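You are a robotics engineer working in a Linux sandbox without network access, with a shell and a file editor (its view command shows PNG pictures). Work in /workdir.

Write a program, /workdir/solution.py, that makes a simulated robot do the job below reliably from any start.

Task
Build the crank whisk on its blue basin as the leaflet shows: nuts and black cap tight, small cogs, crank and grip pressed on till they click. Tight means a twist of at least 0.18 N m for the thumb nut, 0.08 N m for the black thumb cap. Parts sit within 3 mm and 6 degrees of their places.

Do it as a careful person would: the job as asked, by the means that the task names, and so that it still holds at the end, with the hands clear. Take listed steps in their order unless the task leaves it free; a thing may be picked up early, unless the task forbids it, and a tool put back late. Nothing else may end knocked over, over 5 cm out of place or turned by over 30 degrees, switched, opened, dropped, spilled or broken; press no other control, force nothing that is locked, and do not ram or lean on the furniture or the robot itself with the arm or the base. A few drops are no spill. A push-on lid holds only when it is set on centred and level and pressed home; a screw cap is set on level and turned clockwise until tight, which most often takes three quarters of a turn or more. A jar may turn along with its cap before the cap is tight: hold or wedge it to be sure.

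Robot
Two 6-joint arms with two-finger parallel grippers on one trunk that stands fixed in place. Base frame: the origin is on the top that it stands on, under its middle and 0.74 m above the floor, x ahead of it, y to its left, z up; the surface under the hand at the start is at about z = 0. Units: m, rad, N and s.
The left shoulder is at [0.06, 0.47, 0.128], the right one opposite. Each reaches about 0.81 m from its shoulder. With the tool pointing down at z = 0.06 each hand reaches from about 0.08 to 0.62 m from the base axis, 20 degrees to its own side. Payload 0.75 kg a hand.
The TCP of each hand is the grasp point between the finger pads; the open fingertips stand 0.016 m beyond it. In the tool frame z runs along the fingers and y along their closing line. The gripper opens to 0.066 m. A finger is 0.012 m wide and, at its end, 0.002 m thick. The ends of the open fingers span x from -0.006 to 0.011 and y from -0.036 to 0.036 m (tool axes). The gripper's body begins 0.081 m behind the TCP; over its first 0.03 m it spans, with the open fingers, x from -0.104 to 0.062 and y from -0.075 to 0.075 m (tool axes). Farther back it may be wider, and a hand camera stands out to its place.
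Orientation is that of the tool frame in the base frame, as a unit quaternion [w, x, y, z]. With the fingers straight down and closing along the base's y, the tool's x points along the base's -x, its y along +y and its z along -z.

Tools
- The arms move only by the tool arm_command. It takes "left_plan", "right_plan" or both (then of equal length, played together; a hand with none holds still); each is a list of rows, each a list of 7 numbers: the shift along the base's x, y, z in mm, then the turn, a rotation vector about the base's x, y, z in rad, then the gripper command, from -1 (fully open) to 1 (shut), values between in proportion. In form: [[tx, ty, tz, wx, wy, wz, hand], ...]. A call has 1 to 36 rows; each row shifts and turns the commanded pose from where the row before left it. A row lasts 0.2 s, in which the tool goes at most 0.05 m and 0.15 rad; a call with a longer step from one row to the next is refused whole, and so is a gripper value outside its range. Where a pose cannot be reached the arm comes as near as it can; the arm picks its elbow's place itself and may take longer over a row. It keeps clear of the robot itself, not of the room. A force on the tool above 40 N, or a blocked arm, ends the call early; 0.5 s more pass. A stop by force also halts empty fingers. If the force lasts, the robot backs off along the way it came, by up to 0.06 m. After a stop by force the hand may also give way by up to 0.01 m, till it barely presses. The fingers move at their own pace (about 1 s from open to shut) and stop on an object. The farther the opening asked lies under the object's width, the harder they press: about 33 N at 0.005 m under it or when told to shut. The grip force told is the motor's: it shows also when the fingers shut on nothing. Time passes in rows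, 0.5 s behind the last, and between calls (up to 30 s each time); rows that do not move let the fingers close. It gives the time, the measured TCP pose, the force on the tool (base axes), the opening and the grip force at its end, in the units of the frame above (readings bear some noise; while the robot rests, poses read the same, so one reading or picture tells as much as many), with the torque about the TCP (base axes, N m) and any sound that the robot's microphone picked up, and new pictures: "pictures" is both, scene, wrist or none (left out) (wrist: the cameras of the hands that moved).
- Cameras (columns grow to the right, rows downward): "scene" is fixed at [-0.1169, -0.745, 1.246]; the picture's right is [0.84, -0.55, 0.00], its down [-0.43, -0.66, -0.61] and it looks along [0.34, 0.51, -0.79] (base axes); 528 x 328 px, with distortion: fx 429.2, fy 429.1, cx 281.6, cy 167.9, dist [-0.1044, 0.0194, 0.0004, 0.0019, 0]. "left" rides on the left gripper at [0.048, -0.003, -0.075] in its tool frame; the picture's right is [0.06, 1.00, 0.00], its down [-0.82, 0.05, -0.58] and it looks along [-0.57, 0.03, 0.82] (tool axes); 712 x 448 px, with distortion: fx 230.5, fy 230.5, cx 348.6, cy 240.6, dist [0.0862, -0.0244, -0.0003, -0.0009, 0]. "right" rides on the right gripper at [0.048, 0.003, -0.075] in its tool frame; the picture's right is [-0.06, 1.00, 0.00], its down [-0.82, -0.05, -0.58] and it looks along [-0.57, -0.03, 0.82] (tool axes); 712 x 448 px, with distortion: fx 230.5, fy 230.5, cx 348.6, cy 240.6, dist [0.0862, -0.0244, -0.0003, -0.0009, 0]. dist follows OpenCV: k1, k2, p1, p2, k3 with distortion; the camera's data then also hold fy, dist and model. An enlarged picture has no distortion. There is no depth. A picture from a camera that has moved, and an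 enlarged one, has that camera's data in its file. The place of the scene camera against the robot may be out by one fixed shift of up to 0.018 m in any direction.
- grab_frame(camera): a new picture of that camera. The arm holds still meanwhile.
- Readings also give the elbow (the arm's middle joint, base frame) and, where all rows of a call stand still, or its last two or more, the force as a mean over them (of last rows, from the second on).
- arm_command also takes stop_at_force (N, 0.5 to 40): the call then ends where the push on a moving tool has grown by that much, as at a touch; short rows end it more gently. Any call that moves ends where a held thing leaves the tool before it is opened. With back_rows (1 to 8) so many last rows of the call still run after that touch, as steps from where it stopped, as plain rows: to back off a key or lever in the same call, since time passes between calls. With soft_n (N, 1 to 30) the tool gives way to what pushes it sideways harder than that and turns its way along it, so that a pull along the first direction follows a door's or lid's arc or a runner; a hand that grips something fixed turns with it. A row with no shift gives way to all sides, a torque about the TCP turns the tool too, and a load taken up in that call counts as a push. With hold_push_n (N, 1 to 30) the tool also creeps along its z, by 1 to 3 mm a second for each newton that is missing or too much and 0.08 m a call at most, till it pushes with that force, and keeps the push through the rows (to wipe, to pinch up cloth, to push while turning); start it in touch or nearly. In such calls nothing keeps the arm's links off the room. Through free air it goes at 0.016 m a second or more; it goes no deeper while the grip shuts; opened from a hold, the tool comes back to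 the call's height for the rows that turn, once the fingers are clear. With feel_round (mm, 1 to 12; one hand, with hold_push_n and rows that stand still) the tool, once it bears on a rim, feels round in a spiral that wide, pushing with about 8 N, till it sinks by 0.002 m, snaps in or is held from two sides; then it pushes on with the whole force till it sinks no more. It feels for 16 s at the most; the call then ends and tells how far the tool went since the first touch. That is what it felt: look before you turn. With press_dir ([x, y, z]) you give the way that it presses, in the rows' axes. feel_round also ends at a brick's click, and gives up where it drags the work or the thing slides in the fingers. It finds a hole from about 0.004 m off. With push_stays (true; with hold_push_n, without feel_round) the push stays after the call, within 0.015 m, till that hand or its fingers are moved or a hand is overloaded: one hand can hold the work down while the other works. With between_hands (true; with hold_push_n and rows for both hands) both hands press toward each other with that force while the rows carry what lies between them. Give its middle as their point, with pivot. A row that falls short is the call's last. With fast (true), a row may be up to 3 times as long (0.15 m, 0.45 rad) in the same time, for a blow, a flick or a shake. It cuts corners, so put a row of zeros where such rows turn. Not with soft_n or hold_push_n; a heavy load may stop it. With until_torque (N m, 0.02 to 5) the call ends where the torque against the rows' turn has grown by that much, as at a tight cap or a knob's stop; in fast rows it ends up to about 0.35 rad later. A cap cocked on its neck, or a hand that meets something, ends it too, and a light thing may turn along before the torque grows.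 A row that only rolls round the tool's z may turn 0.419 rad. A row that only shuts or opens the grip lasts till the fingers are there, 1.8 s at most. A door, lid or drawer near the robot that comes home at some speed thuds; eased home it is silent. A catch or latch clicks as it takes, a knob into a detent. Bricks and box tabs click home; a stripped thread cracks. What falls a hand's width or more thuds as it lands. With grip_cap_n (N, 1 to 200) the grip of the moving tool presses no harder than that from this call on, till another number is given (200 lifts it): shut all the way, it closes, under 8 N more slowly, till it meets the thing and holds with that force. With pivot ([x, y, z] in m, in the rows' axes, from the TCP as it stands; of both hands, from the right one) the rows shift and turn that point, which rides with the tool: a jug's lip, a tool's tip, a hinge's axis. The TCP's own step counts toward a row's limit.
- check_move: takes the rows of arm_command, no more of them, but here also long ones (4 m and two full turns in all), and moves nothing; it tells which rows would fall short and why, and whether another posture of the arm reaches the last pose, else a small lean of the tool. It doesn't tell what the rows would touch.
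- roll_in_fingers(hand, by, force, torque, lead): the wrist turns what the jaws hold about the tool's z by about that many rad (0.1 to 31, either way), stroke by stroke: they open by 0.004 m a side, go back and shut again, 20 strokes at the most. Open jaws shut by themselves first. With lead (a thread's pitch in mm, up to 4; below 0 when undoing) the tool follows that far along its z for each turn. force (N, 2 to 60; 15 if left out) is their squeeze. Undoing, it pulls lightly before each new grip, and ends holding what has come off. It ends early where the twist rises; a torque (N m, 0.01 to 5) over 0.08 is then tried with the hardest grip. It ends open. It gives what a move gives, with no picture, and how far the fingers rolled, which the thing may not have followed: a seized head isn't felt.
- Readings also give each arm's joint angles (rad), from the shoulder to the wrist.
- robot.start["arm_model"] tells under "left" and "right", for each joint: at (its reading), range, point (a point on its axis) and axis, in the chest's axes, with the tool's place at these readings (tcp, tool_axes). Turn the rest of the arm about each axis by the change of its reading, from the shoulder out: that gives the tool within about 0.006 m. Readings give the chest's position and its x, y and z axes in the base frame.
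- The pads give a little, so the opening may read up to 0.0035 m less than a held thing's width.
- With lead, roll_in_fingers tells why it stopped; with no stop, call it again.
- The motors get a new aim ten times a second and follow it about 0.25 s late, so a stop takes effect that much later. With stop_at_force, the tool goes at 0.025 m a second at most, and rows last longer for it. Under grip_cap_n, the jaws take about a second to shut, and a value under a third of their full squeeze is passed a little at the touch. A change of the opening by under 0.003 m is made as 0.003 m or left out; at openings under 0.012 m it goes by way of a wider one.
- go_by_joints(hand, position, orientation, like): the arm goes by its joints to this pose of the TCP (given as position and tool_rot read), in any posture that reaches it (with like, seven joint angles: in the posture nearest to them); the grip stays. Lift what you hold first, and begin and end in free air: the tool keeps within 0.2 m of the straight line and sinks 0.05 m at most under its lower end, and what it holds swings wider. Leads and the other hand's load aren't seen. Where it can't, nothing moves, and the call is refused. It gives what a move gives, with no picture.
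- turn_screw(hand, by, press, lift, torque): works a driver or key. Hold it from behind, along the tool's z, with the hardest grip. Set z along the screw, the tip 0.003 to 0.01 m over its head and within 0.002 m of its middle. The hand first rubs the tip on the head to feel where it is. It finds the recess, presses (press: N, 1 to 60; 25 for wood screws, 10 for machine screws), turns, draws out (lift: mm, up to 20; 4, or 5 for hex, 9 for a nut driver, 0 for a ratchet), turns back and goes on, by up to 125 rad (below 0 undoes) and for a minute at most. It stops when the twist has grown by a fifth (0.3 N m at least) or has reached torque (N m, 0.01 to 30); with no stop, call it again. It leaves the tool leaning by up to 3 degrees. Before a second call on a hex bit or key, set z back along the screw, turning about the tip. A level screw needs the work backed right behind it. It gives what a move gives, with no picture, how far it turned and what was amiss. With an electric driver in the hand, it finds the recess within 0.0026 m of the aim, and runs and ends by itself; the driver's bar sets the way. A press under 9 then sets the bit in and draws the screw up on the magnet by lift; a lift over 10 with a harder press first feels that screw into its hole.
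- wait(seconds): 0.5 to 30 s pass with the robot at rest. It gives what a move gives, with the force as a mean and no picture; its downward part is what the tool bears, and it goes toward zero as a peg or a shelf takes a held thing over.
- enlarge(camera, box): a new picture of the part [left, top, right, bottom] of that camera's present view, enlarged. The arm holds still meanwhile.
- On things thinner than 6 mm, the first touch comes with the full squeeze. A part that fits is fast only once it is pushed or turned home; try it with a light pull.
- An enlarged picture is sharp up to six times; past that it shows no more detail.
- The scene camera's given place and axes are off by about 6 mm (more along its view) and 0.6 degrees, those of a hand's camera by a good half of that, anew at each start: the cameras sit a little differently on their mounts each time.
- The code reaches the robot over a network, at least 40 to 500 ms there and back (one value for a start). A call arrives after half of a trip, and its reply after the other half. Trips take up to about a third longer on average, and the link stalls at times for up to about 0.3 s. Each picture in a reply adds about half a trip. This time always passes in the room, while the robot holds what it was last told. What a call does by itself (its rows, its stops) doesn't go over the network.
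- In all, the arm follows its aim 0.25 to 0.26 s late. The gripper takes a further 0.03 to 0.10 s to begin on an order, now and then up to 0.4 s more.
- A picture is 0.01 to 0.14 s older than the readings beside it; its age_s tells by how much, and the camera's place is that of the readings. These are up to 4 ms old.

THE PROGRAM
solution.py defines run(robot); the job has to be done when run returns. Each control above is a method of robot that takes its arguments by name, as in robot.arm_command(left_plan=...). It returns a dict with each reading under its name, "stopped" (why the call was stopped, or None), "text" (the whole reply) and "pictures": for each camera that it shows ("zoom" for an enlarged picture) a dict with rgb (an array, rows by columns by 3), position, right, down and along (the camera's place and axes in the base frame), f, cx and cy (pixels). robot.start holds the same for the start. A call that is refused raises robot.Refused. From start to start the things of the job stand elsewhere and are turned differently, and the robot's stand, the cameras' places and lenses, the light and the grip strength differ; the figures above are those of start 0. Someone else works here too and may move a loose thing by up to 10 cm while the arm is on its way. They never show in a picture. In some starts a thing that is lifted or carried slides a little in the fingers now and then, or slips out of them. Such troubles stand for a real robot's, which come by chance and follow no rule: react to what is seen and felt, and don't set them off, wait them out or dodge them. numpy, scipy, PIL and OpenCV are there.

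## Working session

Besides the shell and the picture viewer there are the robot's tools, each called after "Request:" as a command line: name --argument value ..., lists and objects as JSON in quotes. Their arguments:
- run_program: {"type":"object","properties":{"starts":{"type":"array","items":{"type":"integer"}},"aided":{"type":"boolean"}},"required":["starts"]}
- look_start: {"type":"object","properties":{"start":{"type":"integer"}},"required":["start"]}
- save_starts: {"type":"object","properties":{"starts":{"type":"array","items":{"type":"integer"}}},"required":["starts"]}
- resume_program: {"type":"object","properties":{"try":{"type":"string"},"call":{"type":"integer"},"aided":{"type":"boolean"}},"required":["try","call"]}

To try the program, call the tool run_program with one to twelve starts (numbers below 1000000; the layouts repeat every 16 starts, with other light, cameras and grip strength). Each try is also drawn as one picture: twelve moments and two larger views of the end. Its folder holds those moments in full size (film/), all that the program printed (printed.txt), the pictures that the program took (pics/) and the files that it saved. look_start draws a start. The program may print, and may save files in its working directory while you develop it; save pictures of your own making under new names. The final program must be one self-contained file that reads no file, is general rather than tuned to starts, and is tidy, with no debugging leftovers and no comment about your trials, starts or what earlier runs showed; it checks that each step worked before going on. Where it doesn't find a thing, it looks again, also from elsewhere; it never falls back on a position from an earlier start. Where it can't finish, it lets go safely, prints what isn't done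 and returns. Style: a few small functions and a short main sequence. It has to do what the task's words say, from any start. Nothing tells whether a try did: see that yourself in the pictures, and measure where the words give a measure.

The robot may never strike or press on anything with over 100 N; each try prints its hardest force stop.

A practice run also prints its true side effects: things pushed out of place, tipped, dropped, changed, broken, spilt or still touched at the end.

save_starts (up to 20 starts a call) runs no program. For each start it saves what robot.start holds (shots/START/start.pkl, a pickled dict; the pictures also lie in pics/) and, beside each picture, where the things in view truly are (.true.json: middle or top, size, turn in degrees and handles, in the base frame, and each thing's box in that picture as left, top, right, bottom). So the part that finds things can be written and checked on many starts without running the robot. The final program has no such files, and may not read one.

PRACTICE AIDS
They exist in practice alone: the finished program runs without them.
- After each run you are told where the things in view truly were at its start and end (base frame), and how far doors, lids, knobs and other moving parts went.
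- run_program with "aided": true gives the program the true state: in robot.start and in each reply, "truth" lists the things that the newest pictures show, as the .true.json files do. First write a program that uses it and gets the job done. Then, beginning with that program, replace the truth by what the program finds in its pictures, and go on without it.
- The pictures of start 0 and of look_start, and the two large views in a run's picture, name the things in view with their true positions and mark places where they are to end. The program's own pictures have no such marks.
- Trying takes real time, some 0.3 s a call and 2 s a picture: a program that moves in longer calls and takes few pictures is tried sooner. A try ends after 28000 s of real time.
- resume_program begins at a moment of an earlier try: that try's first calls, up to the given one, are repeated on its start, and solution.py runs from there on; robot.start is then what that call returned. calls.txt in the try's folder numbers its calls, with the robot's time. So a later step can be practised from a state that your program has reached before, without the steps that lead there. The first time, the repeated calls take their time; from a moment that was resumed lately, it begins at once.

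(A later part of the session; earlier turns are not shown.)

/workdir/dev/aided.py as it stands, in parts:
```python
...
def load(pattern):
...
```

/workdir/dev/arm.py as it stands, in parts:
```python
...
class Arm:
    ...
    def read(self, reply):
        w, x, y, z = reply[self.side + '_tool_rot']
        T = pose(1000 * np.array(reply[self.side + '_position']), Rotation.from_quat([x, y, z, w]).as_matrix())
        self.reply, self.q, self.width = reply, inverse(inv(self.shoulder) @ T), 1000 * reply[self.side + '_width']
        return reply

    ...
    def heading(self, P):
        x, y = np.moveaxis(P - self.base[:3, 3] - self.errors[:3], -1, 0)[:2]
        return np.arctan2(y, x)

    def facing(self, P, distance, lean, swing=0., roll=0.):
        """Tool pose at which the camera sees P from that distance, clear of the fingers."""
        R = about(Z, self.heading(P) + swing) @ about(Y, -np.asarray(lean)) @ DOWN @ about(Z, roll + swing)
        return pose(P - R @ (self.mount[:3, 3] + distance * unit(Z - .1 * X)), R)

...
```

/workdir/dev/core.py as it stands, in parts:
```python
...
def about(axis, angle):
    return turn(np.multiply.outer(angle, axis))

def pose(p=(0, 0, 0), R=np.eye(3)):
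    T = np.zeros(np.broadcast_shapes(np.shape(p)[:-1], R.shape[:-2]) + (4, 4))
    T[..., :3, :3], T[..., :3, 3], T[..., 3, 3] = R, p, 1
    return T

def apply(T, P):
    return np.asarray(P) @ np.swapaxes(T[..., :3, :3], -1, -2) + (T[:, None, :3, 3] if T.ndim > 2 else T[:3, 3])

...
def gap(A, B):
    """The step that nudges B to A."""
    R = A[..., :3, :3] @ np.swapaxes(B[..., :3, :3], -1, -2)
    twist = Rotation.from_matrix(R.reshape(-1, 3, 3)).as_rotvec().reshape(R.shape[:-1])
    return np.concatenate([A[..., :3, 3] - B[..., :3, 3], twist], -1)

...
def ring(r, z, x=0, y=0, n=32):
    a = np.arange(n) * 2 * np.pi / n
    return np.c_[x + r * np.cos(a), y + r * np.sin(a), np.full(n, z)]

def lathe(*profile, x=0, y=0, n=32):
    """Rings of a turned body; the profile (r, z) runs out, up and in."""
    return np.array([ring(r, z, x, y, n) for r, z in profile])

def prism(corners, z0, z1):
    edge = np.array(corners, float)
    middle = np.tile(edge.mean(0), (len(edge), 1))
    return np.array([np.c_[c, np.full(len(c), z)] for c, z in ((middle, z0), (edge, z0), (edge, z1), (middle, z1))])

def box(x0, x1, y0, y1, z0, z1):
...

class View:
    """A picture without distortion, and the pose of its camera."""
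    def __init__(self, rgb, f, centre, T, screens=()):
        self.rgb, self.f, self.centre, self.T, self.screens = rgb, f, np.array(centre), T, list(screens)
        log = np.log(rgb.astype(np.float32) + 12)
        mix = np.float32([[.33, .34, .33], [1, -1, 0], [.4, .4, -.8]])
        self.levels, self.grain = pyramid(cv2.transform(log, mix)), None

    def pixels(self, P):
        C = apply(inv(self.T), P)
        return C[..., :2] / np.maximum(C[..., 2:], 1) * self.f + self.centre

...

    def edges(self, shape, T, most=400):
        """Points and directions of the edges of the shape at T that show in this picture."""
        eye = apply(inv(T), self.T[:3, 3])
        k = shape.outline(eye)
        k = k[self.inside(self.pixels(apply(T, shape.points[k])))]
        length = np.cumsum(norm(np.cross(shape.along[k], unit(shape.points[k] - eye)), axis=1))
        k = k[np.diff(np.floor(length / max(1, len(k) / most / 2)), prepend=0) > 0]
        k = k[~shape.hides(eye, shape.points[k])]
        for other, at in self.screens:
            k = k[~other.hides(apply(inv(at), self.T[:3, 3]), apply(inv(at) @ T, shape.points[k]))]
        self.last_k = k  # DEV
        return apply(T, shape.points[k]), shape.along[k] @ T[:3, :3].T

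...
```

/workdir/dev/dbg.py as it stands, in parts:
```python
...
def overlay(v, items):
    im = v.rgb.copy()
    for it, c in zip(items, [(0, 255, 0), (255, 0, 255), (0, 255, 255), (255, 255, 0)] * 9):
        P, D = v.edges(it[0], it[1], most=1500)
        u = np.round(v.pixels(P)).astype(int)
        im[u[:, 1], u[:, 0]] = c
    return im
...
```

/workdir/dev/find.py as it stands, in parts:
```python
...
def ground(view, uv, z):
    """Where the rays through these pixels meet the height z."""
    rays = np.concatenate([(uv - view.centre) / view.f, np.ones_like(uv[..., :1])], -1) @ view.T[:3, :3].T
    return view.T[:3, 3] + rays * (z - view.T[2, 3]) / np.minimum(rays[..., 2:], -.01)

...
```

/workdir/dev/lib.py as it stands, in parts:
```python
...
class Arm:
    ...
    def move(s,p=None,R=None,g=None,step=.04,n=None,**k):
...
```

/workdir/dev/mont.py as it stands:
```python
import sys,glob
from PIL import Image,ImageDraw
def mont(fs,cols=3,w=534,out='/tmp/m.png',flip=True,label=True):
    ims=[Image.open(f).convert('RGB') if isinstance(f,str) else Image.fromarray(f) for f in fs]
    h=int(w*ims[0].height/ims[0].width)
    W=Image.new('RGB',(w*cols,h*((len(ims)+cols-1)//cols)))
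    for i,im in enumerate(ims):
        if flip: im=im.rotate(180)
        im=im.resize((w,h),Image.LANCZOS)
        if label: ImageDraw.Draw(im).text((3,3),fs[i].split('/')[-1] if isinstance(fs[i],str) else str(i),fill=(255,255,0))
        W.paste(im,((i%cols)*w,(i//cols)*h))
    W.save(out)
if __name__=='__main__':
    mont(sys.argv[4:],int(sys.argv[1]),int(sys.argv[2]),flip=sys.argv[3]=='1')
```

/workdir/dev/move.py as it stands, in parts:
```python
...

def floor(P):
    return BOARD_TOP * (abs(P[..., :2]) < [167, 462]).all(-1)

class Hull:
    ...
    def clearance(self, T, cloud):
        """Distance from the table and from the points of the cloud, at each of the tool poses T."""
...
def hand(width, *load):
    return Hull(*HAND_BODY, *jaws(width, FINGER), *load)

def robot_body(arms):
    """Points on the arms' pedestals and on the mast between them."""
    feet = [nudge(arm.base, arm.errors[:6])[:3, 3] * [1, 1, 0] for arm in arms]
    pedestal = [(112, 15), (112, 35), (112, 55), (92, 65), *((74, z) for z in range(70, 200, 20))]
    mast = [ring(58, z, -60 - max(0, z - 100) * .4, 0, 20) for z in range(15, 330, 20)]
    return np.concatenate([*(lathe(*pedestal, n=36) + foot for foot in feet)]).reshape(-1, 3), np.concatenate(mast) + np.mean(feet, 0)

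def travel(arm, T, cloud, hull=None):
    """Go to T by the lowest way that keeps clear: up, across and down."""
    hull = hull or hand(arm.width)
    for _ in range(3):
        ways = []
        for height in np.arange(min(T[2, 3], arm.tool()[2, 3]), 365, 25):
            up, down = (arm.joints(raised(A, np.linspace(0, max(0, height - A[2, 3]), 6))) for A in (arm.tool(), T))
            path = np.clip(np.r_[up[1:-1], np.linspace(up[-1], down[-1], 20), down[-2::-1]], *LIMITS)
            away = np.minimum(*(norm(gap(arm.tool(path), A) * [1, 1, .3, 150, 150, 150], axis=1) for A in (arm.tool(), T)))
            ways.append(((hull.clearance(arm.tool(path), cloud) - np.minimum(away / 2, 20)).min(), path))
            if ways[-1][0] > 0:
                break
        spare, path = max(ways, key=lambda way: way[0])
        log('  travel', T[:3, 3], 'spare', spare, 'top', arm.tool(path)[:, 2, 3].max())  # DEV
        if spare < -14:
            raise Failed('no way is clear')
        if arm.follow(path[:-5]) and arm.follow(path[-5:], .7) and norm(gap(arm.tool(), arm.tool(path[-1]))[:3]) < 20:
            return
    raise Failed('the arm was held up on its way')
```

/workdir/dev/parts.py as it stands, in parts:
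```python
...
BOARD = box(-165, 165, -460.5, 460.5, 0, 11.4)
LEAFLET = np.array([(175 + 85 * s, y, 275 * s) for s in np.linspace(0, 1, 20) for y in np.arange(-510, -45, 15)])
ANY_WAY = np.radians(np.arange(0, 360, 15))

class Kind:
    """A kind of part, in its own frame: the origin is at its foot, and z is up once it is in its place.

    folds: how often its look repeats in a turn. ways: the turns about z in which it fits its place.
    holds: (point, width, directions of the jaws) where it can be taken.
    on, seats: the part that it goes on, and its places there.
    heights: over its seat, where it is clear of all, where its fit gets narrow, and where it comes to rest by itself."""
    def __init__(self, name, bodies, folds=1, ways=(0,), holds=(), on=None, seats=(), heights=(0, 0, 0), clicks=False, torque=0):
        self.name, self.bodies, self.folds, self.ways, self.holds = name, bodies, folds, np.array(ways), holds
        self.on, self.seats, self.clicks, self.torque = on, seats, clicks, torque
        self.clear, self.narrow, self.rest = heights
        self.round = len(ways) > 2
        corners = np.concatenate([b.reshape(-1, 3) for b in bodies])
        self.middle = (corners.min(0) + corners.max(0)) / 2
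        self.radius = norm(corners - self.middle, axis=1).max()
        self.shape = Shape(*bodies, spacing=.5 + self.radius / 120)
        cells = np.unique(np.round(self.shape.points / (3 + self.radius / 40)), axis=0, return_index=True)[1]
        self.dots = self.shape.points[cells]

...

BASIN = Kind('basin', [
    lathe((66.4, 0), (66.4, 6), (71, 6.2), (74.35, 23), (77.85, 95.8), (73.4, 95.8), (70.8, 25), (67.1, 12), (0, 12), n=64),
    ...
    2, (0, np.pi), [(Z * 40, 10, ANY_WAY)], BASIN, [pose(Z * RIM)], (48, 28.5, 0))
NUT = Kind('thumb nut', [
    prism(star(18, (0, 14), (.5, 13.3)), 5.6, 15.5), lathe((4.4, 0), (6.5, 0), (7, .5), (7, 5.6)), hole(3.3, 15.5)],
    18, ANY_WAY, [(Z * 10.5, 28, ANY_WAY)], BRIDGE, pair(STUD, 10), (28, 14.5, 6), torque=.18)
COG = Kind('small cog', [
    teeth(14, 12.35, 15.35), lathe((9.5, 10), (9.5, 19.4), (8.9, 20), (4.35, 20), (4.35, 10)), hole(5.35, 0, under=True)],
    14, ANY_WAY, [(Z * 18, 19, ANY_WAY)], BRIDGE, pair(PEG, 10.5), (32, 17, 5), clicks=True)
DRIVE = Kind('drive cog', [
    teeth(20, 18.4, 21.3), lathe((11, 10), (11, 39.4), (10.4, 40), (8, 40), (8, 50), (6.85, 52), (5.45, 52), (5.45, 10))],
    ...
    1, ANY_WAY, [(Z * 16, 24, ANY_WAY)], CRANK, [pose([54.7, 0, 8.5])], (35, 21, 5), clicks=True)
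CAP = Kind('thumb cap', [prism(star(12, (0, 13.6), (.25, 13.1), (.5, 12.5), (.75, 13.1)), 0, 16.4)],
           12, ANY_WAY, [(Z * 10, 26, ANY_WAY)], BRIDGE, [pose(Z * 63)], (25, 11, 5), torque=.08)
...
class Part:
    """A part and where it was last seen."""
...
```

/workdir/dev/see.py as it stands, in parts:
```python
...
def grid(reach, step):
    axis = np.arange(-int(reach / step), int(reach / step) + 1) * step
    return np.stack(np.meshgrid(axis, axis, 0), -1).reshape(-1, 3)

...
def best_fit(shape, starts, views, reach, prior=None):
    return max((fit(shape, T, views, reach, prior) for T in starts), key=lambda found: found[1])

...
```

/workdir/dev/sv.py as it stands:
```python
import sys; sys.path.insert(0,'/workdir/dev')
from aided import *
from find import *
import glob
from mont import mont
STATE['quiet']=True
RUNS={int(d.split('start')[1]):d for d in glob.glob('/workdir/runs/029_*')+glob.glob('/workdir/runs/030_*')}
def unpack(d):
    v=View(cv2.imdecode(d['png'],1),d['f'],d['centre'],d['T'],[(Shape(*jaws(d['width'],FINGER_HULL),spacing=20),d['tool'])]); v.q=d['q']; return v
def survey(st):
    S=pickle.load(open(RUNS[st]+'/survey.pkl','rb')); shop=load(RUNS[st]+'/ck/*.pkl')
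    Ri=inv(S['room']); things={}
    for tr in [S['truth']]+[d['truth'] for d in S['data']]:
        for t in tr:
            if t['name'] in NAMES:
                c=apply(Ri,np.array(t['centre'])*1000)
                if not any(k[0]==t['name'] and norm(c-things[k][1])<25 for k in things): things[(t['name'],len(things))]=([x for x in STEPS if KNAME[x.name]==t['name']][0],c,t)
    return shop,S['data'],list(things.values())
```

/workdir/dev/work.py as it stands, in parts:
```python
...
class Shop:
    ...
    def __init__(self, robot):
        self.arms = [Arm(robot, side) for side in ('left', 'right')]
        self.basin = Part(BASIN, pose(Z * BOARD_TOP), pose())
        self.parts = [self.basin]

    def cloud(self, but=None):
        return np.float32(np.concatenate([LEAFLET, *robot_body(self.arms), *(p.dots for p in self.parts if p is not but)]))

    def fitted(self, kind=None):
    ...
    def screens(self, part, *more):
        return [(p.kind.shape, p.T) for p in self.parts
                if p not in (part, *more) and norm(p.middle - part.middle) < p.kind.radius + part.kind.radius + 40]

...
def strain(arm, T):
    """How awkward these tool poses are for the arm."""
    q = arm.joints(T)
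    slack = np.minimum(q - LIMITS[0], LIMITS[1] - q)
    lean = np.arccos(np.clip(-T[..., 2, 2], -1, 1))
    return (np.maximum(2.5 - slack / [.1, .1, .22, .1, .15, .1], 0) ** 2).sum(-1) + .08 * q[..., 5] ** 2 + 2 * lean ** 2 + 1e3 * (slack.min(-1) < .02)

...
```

View /tmp/m.png

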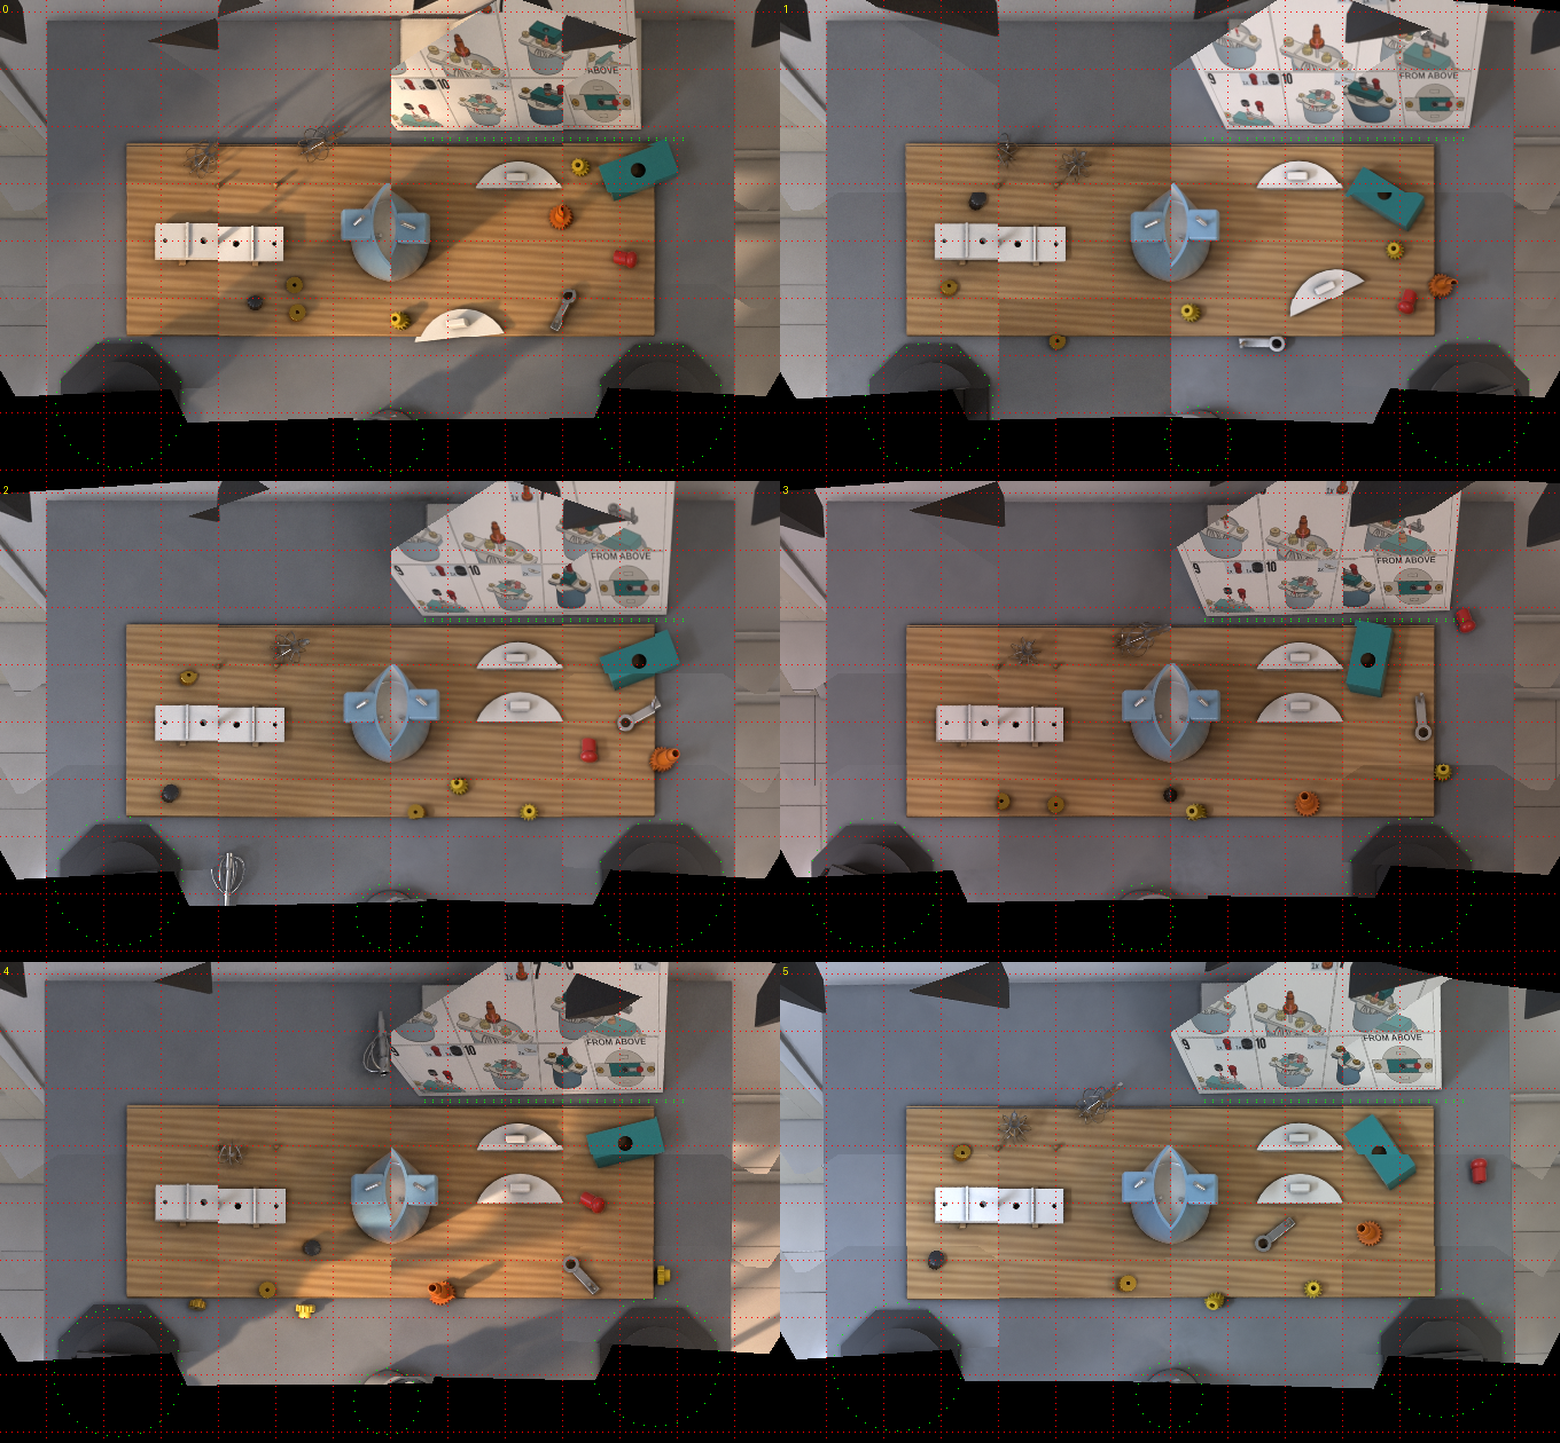

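```bash
cd /workdir && cat > /tmp/t2.py <<'EOF'
from sv import *
for st in sorted(RUNS):
    S=pickle.load(open(RUNS[st]+'/survey.pkl','rb')); Ri=inv(S['room'])
    t=[t for d in S['data'] for t in d['truth'] if 'leaflet' in t['name']][0]
    print(st, apply(Ri,np.array(t['centre'])*1000), t['size'], t['yaw'], t.get('tilt'))
shop,data,things=survey(30)
for k,pts in ((1,[(427,81),(478,230),(527,96)]),(7,[(130,222),(60,85)]),(8,[(284,162)])):
    v=unpack([d for d in data if d['tag']=='patch' and d['k']==k][0]); s=712/530
    print(k,[ground(v,np.array([711-x*s,447-y*s]),0.) for x,y in pts])
print([t for d in S['data'] for t in d['truth'] if t['name'] not in NAMES and 'leaflet' not in t['name']][:2])
EOF
dev/py /tmp/t2.py
```

```text
16 [ 287. -227.  133.] [0.42, 0.193, 0.265] -90.0 0
17 [ 282. -316.  133.] [0.42, 0.193, 0.265] -91.0 0
18 [ 290. -310.  133.] [0.42, 0.193, 0.265] -90.0 0
19 [ 280. -270.  133.] [0.42, 0.193, 0.265] -90.0 0
20 [ 283. -308.  133.] [0.42, 0.193, 0.265] -89.0 0
21 [ 281. -270.  133.] [0.42, 0.193, 0.265] -90.0 0
22 [ 280. -270.  133.] [0.42, 0.193, 0.265] -90.0 0
23 [ 285. -244.  133.] [0.42, 0.193, 0.265] -91.0 0
24 [ 280. -321.  133.] [0.42, 0.193, 0.265] -91.0 0
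25 [ 278. -257.  133.] [0.42, 0.193, 0.265] -90.0 0
26 [ 283. -246.  133.] [0.42, 0.193, 0.265] -91.0 0
28 [ 285. -286.  133.] [0.42, 0.193, 0.265] -89.0 0
29 [ 284. -274.  133.] [0.42, 0.193, 0.265] -89.0 0
30 [ 283. -263.  133.] [0.42, 0.193, 0.265] -89.0 0
31 [ 289.6  -260.99  133.  ] [0.42, 0.193, 0.265] -90.0 0
43 [ 280. -270.  133.] [0.42, 0.193, 0.265] -90.0 0
1 [array([377.07, -56.44,   0.  ]), array([186.72, -61.46,   0.  ]), array([ 393.68, -245.81,    0.  ])]
7 [array([187.79, -49.92,   0.  ]), array([381.86, 104.87,   0.  ])]
8 [array([ 192.41, -474.58,    0.  ])]
[{'name': 'eared whisking basin', 'centre': [0.345, 0.0, 0.072], 'size': [0.226, 0.156, 0.12], 'yaw': -90.0, 'tilt': 0, 'foot_top_z': [0.012, 0.132]}, {'name': 'whisk board', 'centre': [0.345, 0.0, 0.016], 'size': [0.92, 0.33, 0.032], 'yaw': -90.0, 'tilt': 0, 'foot_top_z': [0.0, 0.032]}]
```

```bash
cd /workdir && python - <<'EOF'
import re
p='dev/core.py'; s=open(p).read()
s=s.replace('''def prism(corners, z0, z1):
    edge = np.array(corners, float)
    middle = np.tile(edge.mean(0), (len(edge), 1))
    return np.array([np.c_[c, np.full(len(c), z)] for c, z in ((middle, z0), (edge, z0), (edge, z1), (middle, z1))])
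''','''def prism(corners, *heights):
    edge = np.array(corners, float)
    middle = np.tile(edge.mean(0), (len(edge), 1))
    rings = [(middle, heights[0]), *((edge, z) for z in heights), (middle, heights[-1])]
    return np.array([np.c_[c, np.full(len(c), z)] for c, z in rings])
''')
s=s.replace('''    def edges(self, shape, T, most=400):''','''    def ground(self, uv, z):
        """Where the rays through these pixels come down to the height z."""
        rays = np.concatenate([(uv - self.centre) / self.f, np.ones_like(uv[..., :1])], -1) @ self.T[:3, :3].T
        return self.T[:3, 3] + rays * ((z - self.T[2, 3]) / np.minimum(rays[..., 2], -.01))[..., None]

    def covered(self, things, margin):
        """Mask of the pixels within a margin of these (shape, pose)."""
        mask = np.zeros(self.rgb.shape[:2], np.uint8)
        for shape, T in things:
            for face in np.int32(self.pixels(apply(T, shape.faces.reshape(-1, 3)))).reshape(-1, 4, 2):
                cv2.fillConvexPoly(mask, face, 1)
        return cv2.dilate(mask, disc(margin)) > 0

    def edges(self, shape, T, most=400):''')
s=s.replace('''class View:''','''def disc(radius):
    return cv2.getStructuringElement(cv2.MORPH_ELLIPSE, (2 * int(radius) + 1,) * 2)

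class View:''')
open(p,'w').write(s)

p='dev/parts.py'; s=open(p).read()
s=s.replace('''LEAFLET = np.array([(175 + 85 * s, y, 275 * s) for s in np.linspace(0, 1, 20) for y in np.arange(-510, -45, 15)])
''','')
s=s.replace('''    folds: how often''','''    colour: its log brightness, redness and yellowness. folds: how often''')
s=s.replace('''    def __init__(self, name, bodies, folds=1, ways=(0,), holds=(), on=None, seats=(), heights=(0, 0, 0), clicks=False, torque=0):
        self.name, self.bodies, self.folds, self.ways, self.holds = name, bodies, folds, np.array(ways), holds
''','''    def __init__(self, name, colour, bodies, folds=1, ways=(0,), holds=(), on=None, seats=(), heights=(0, 0, 0), clicks=False, torque=0):
        self.name, self.colour, self.bodies, self.folds, self.ways, self.holds = name, colour, bodies, folds, np.array(ways), holds
''')
for n,c in {'basin':'None','beater':'(4.55, .08, .12)','bridge':'(5.3, .03, .03)','thumb nut':'(4.45, .27, .87)','small cog':'(4.7, .2, 1)','drive cog':'(4.45, .64, 1)','housing':'(4.55, -.75, -.31)','crank':'(4.9, .04, .05)','grip':'(4.4, 1.06, .5)','thumb cap':'(4, .03, .01)','guard':'(5.2, .04, .03)'}.items():
    s=s.replace(f"Kind('{n}', ",f"Kind('{n}', {c}, ")
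s=s.replace("BASIN = Kind(","LEAFLET = Kind('leaflet', None, [prism([(-96.5, 0), (96.5, 0), (37.5, 265)], *np.linspace(-210, 210, 22)) @ about(X, -np.pi / 2)])\nBASIN = Kind(")
open(p,'w').write(s)

p='dev/work.py'; s=open(p).read()
s=s.replace('''        self.parts = [self.basin]
''','''        self.leaflet = Part(LEAFLET, pose([283, -270, 0]))
        self.parts = [self.basin, self.leaflet]
''')
s=s.replace("[LEAFLET, *robot_body","[*robot_body")
open(p,'w').write(s)
p='dev/sv.py'; s=open(p).read()
s=s.replace("    Ri=inv(S['room']); things={}","    shop.leaflet=Part(LEAFLET,pose([283,-270,0])); shop.parts=[shop.basin,shop.leaflet]\n    Ri=inv(S['room']); things={}")
open(p,'w').write(s)
EOF
cat > /tmp/t2.py <<'EOF'
from sv import *
ims=[]
for st in sorted(RUNS):
    shop,data,things=survey(st)
    S=pickle.load(open(RUNS[st]+'/survey.pkl','rb')); Ri=inv(S['room'])
    t=[t for d in S['data'] for t in d['truth'] if 'leaflet' in t['name']][0]
    V=[unpack(d) for d in data if d['tag']=='patch' and d['k'] in (7,8)]
    T0=shop.leaflet.T
    prior=lambda T: gap(T,T0)/[10,200,2,.01,.01,.03]
    T,s,_=best_fit(LEAFLET.shape,pose(np.outer(np.arange(-80,81,10),Y))@T0,V,8,prior)
    print(st,round(s,2),T[:3,3]-apply(Ri,np.array(t['centre'])*1000))
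    if st in (16,30): ims+=[overlay(unpack(d),[(LEAFLET.shape,T)]) for d in data if d['tag']=='patch' and d['k'] in (1,7,8)]
mont(ims,3,500)
EOF
dev/py /tmp/t2.py
```

```text
16 0.71 [   1.75   -0.51 -130.83]
17 0.79 [   1.19   -0.46 -131.25]
18 0.85 [   1.55    0.53 -132.79]
19 0.85 [   1.92    0.06 -131.81]
20 0.85 [   2.44    0.36 -132.49]
21 0.82 [   2.09    0.4  -132.73]
22 0.85 [   1.8     0.15 -133.27]
23 0.88 [   1.04    0.07 -131.9 ]
24 0.84 [   1.09   -0.27 -132.68]
25 0.8 [   1.93   -0.57 -131.86]
26 0.81 [   2.39   -0.74 -134.05]
28 0.84 [   2.37    0.06 -133.55]
29 0.74 [   1.34    0.54 -132.09]
30 0.83 [   2.65    0.23 -132.47]
31 0.78 [   0.86    0.28 -132.45]
43 0.78 [   1.77   -0.09 -134.43]
```

```bash
cd /workdir && cat > dev/find.py <<'EOF'
from work import *  # DEV

# ---------------------------------------------------------------- searching the table

PATCHES = [np.array([x, y, 15]) for x, y in (
    (0, 150), (170, 200), (0, 430), (-200, 150), (0, -150), (50, -430), (-200, -150), (-130, -450),
    (-130, 450), (200, 450), (280, 120), (220, -500), (-340, 190), (-340, -190))]
PATCH = grid(1, 1) * [125, 190, 0]
COMPASS = ring(1, 0, n=12)[:, :2].T

def vantage(shop, arm, P, distance, chance=0.):
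    """A pose from which the camera looks down on P, with the long side of its picture along the board."""
    lean, swing = (g.ravel() for g in np.meshgrid(np.linspace(0, 1.1, 12), np.linspace(-3, 3, 25)))
    T = np.concatenate([arm.facing(P, distance, lean, swing, arm.heading(P) + half) for half in (0, np.pi)])
    cost = strain(arm, T) + chance * np.random.exponential(1, len(T))
    best = np.argsort(cost)[:60]
    return T[best[np.argmin(cost[best] + np.maximum(25 - hand(OPEN).clearance(T[best], shop.cloud()), 0))]]

def spots(shop, view):
    """Sharp detail that nothing known explains: the outline of each spot, and whether all of it is in sight."""
    fine, coarse = (cv2.GaussianBlur(view.levels[0], None, s) for s in (1, 2.2))
    P = view.ground(np.dstack(np.indices(view.rgb.shape[:2])[::-1]) * 1., 6)
    mm = view.f / apply(inv(view.T), P[len(P) // 2].mean(0))[2]
    unseen = view.covered(view.screens[:1], 8)
    unseen[:3], unseen[-3:], unseen[:, :3], unseen[:, -3:] = True, True, True, True
    known = view.covered([(p.kind.shape, p.T) for p in shop.parts] + shop.robot_body(), 3 * mm + 3)
    edge = abs((abs(P[..., :2]) - [165, 460.5]).max(-1)) < 4 + 3 / mm + 6 * norm((P - view.T[:3, 3])[..., :2], axis=2) / view.T[2, 3]
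    table = (abs(P[..., :2] + [30, 0]) < [400, 590]).all(-1)
    detail = (norm(fine - coarse, axis=2) > .05) & table & ~(unseen | known | edge)
    detail = cv2.morphologyEx(np.uint8(detail), cv2.MORPH_OPEN, np.ones((2, 2)))
    count, labels = cv2.connectedComponents(cv2.dilate(detail, disc(5 * mm)))
    found = []
    for label in range(1, count):
        uv = np.argwhere((labels == label) & (detail > 0))[:, ::-1]
        outline = view.ground(cv2.convexHull(np.int32(uv))[:, 0] * 1., 20)
        if len(uv) > 40 * mm and np.ptp(outline[:, :2] @ COMPASS, axis=0).max() > 18:
            found.append((len(uv), outline, not unseen[labels == label].any()))
    return [spot[1:] for spot in sorted(found, key=lambda spot: -spot[0])]
EOF
python - <<'EOF'
p='/workdir/dev/move.py'; s=open(p).read()
i=s.index('def robot_body'); j=s.index('def travel')
s=s[:i]+s[j:]
s=s.replace('''def floor(P):''','''PEDESTAL = Kind('pedestal', None, [lathe((112, 0), (112, 20), (112, 40), (112, 55), (92, 65), *((74, z) for z in range(70, 200, 20)), (0, 190))])
MAST = Kind('mast', None, [np.array([ring(58, z, -60 - max(0, z - 100) * .4, 0, 20) for z in range(0, 330, 20)])])

def floor(P):''')
open(p,'w').write(s)
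p='/workdir/dev/work.py'; s=open(p).read()
s=s.replace('''    def cloud(self, but=None):
        return np.float32(np.concatenate([*robot_body(self.arms), *(p.dots for p in self.parts if p is not but)]))
''','''    def things(self):
        """The parts, and the arms' pedestals with the mast between them."""
        feet = [(arm.base[:3, 3] + arm.errors[:3]) * [1, 1, 0] for arm in self.arms]
        return [*self.parts, *(Part(PEDESTAL, pose(foot)) for foot in feet), Part(MAST, pose(np.mean(feet, 0)))]

    def cloud(self, but=None):
        return np.float32(np.concatenate([p.dots for p in self.things() if p is not but]))
''')
open(p,'w').write(s)
p='/workdir/dev/find.py'; s=open(p).read()
s=s.replace("for p in shop.parts] + shop.robot_body(), 3","for p in shop.things()], 3")
open(p,'w').write(s)
p='/workdir/dev/sv.py'; s=open(p).read()
s=s.replace("    Ri=inv(S['room']); things={}","""    T0=shop.leaflet.T; shop.leaflet.T=best_fit(LEAFLET.shape,pose(np.outer(np.arange(-80,81,16),Y))@T0,[unpack(d) for d in S['data'] if d['tag']=='patch' and d['k'] in (7,8)],8,lambda T: gap(T,T0)/[10,200,2,.01,.01,.03])[0]
    Ri=inv(S['room']); things={}""")
open(p,'w').write(s)
EOF
cat > /tmp/t2.py <<'EOF'
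from sv import *
import time
ims=[]
for st in sorted(RUNS):
    shop,data,things=survey(st); hit=np.zeros(len(things),int); whole=hit.copy(); false=[]; t0=time.time()
    for d in data:
        if d['tag']=='patch':
            v=unpack(d); im=v.rgb.copy(); bad=False
            for o,w in spots(shop,v):
                u=np.int32(v.pixels(o)); near_=[i for i,(k,c,t) in enumerate(things) if cv2.pointPolygonTest(u,tuple(map(float,v.pixels(c))),True)>-(8+k.radius*.8*(not w))*v.f/420]
                hit[near_]+=1
                if len(near_)==1 and w: whole[near_]+=1
                if not near_: false.append((d['k'],o.mean(0)[:2].round().astype(int).tolist(),w)); bad|=w
                cv2.polylines(im,[u],True,(0,255,0) if w else (255,0,0),2)
            if bad and len(ims)<12 and st%2: ims.append(im)
    print(st,len(things),'missed',[things[i][0].name for i in np.flatnonzero(hit==0)],'notwhole',[things[i][0].name for i in np.flatnonzero(whole==0)],'false',len(false),[f[:2] for f in false if f[2]][:4],round(time.time()-t0,1))
mont(ims,4,400)
print(len(shop.cloud()))
EOF
dev/py /tmp/t2.py
```

```text
16 14 missed [] notwhole ['bridge'] false 13 [(0, [97, 198]), (0, [98, 297]), (1, [146, 137]), (2, [97, 301])] 0.9
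17 14 missed [] notwhole ['bridge'] false 9 [(0, [136, 185]), (0, [98, 199]), (3, [122, 180]), (3, [92, 301])] 0.9
18 14 missed [] notwhole ['bridge', 'housing'] false 9 [(1, [144, 298]), (1, [177, 298]), (2, [142, 278]), (3, [99, 298])] 0.9
19 14 missed [] notwhole ['bridge', 'beater'] false 7 [(3, [125, 182]), (3, [100, 298]), (4, [2, 331]), (7, [105, -220])] 0.9
20 14 missed [] notwhole ['bridge'] false 9 [(0, [137, 212]), (0, [96, 199]), (2, [174, 337]), (3, [96, 299])] 0.9
21 14 missed [] notwhole ['bridge'] false 9 [(0, [137, 58]), (3, [126, 393]), (3, [97, 198]), (3, [96, 299])] 0.9
22 14 missed [] notwhole ['bridge', 'grip'] false 6 [(0, [144, 119]), (1, [144, 116]), (3, [98, 300]), (6, [142, 132])] 0.9
23 14 missed [] notwhole ['bridge', 'guard'] false 10 [(0, [138, 206]), (2, [98, 301]), (3, [121, 203]), (3, [98, 298])] 1.0
24 14 missed [] notwhole [] false 8 [(1, [175, -22]), (3, [97, 200]), (3, [176, 351]), (7, [178, 48])] 1.0
25 14 missed [] notwhole ['bridge'] false 11 [(0, [135, 162]), (0, [97, 200]), (3, [130, 151]), (3, [96, 201])] 1.0
26 14 missed [] notwhole ['bridge'] false 5 [(0, [140, 138]), (0, [98, 199]), (3, [98, 300]), (3, [99, 199])] 0.9
28 14 missed [] notwhole ['bridge', 'beater'] false 4 [(9, [0, -483]), (10, [5, -485]), (11, [-156, -153])] 0.9
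29 14 missed [] notwhole ['bridge', 'beater'] false 6 [(0, [135, 79]), (3, [95, 202]), (4, [1, 330]), (8, [172, -336])] 1.0
30 14 missed [] notwhole ['bridge'] false 8 [(3, [98, 199]), (8, [107, -471]), (9, [107, -473]), (11, [-179, -94])] 1.0
31 14 missed [] notwhole ['bridge'] false 4 [(1, [145, 140]), (3, [94, 202]), (4, [-5, 330])] 1.0
43 14 missed [] notwhole [] false 3 [(1, [148, 123]), (3, [98, 201])] 1.0
10623
```

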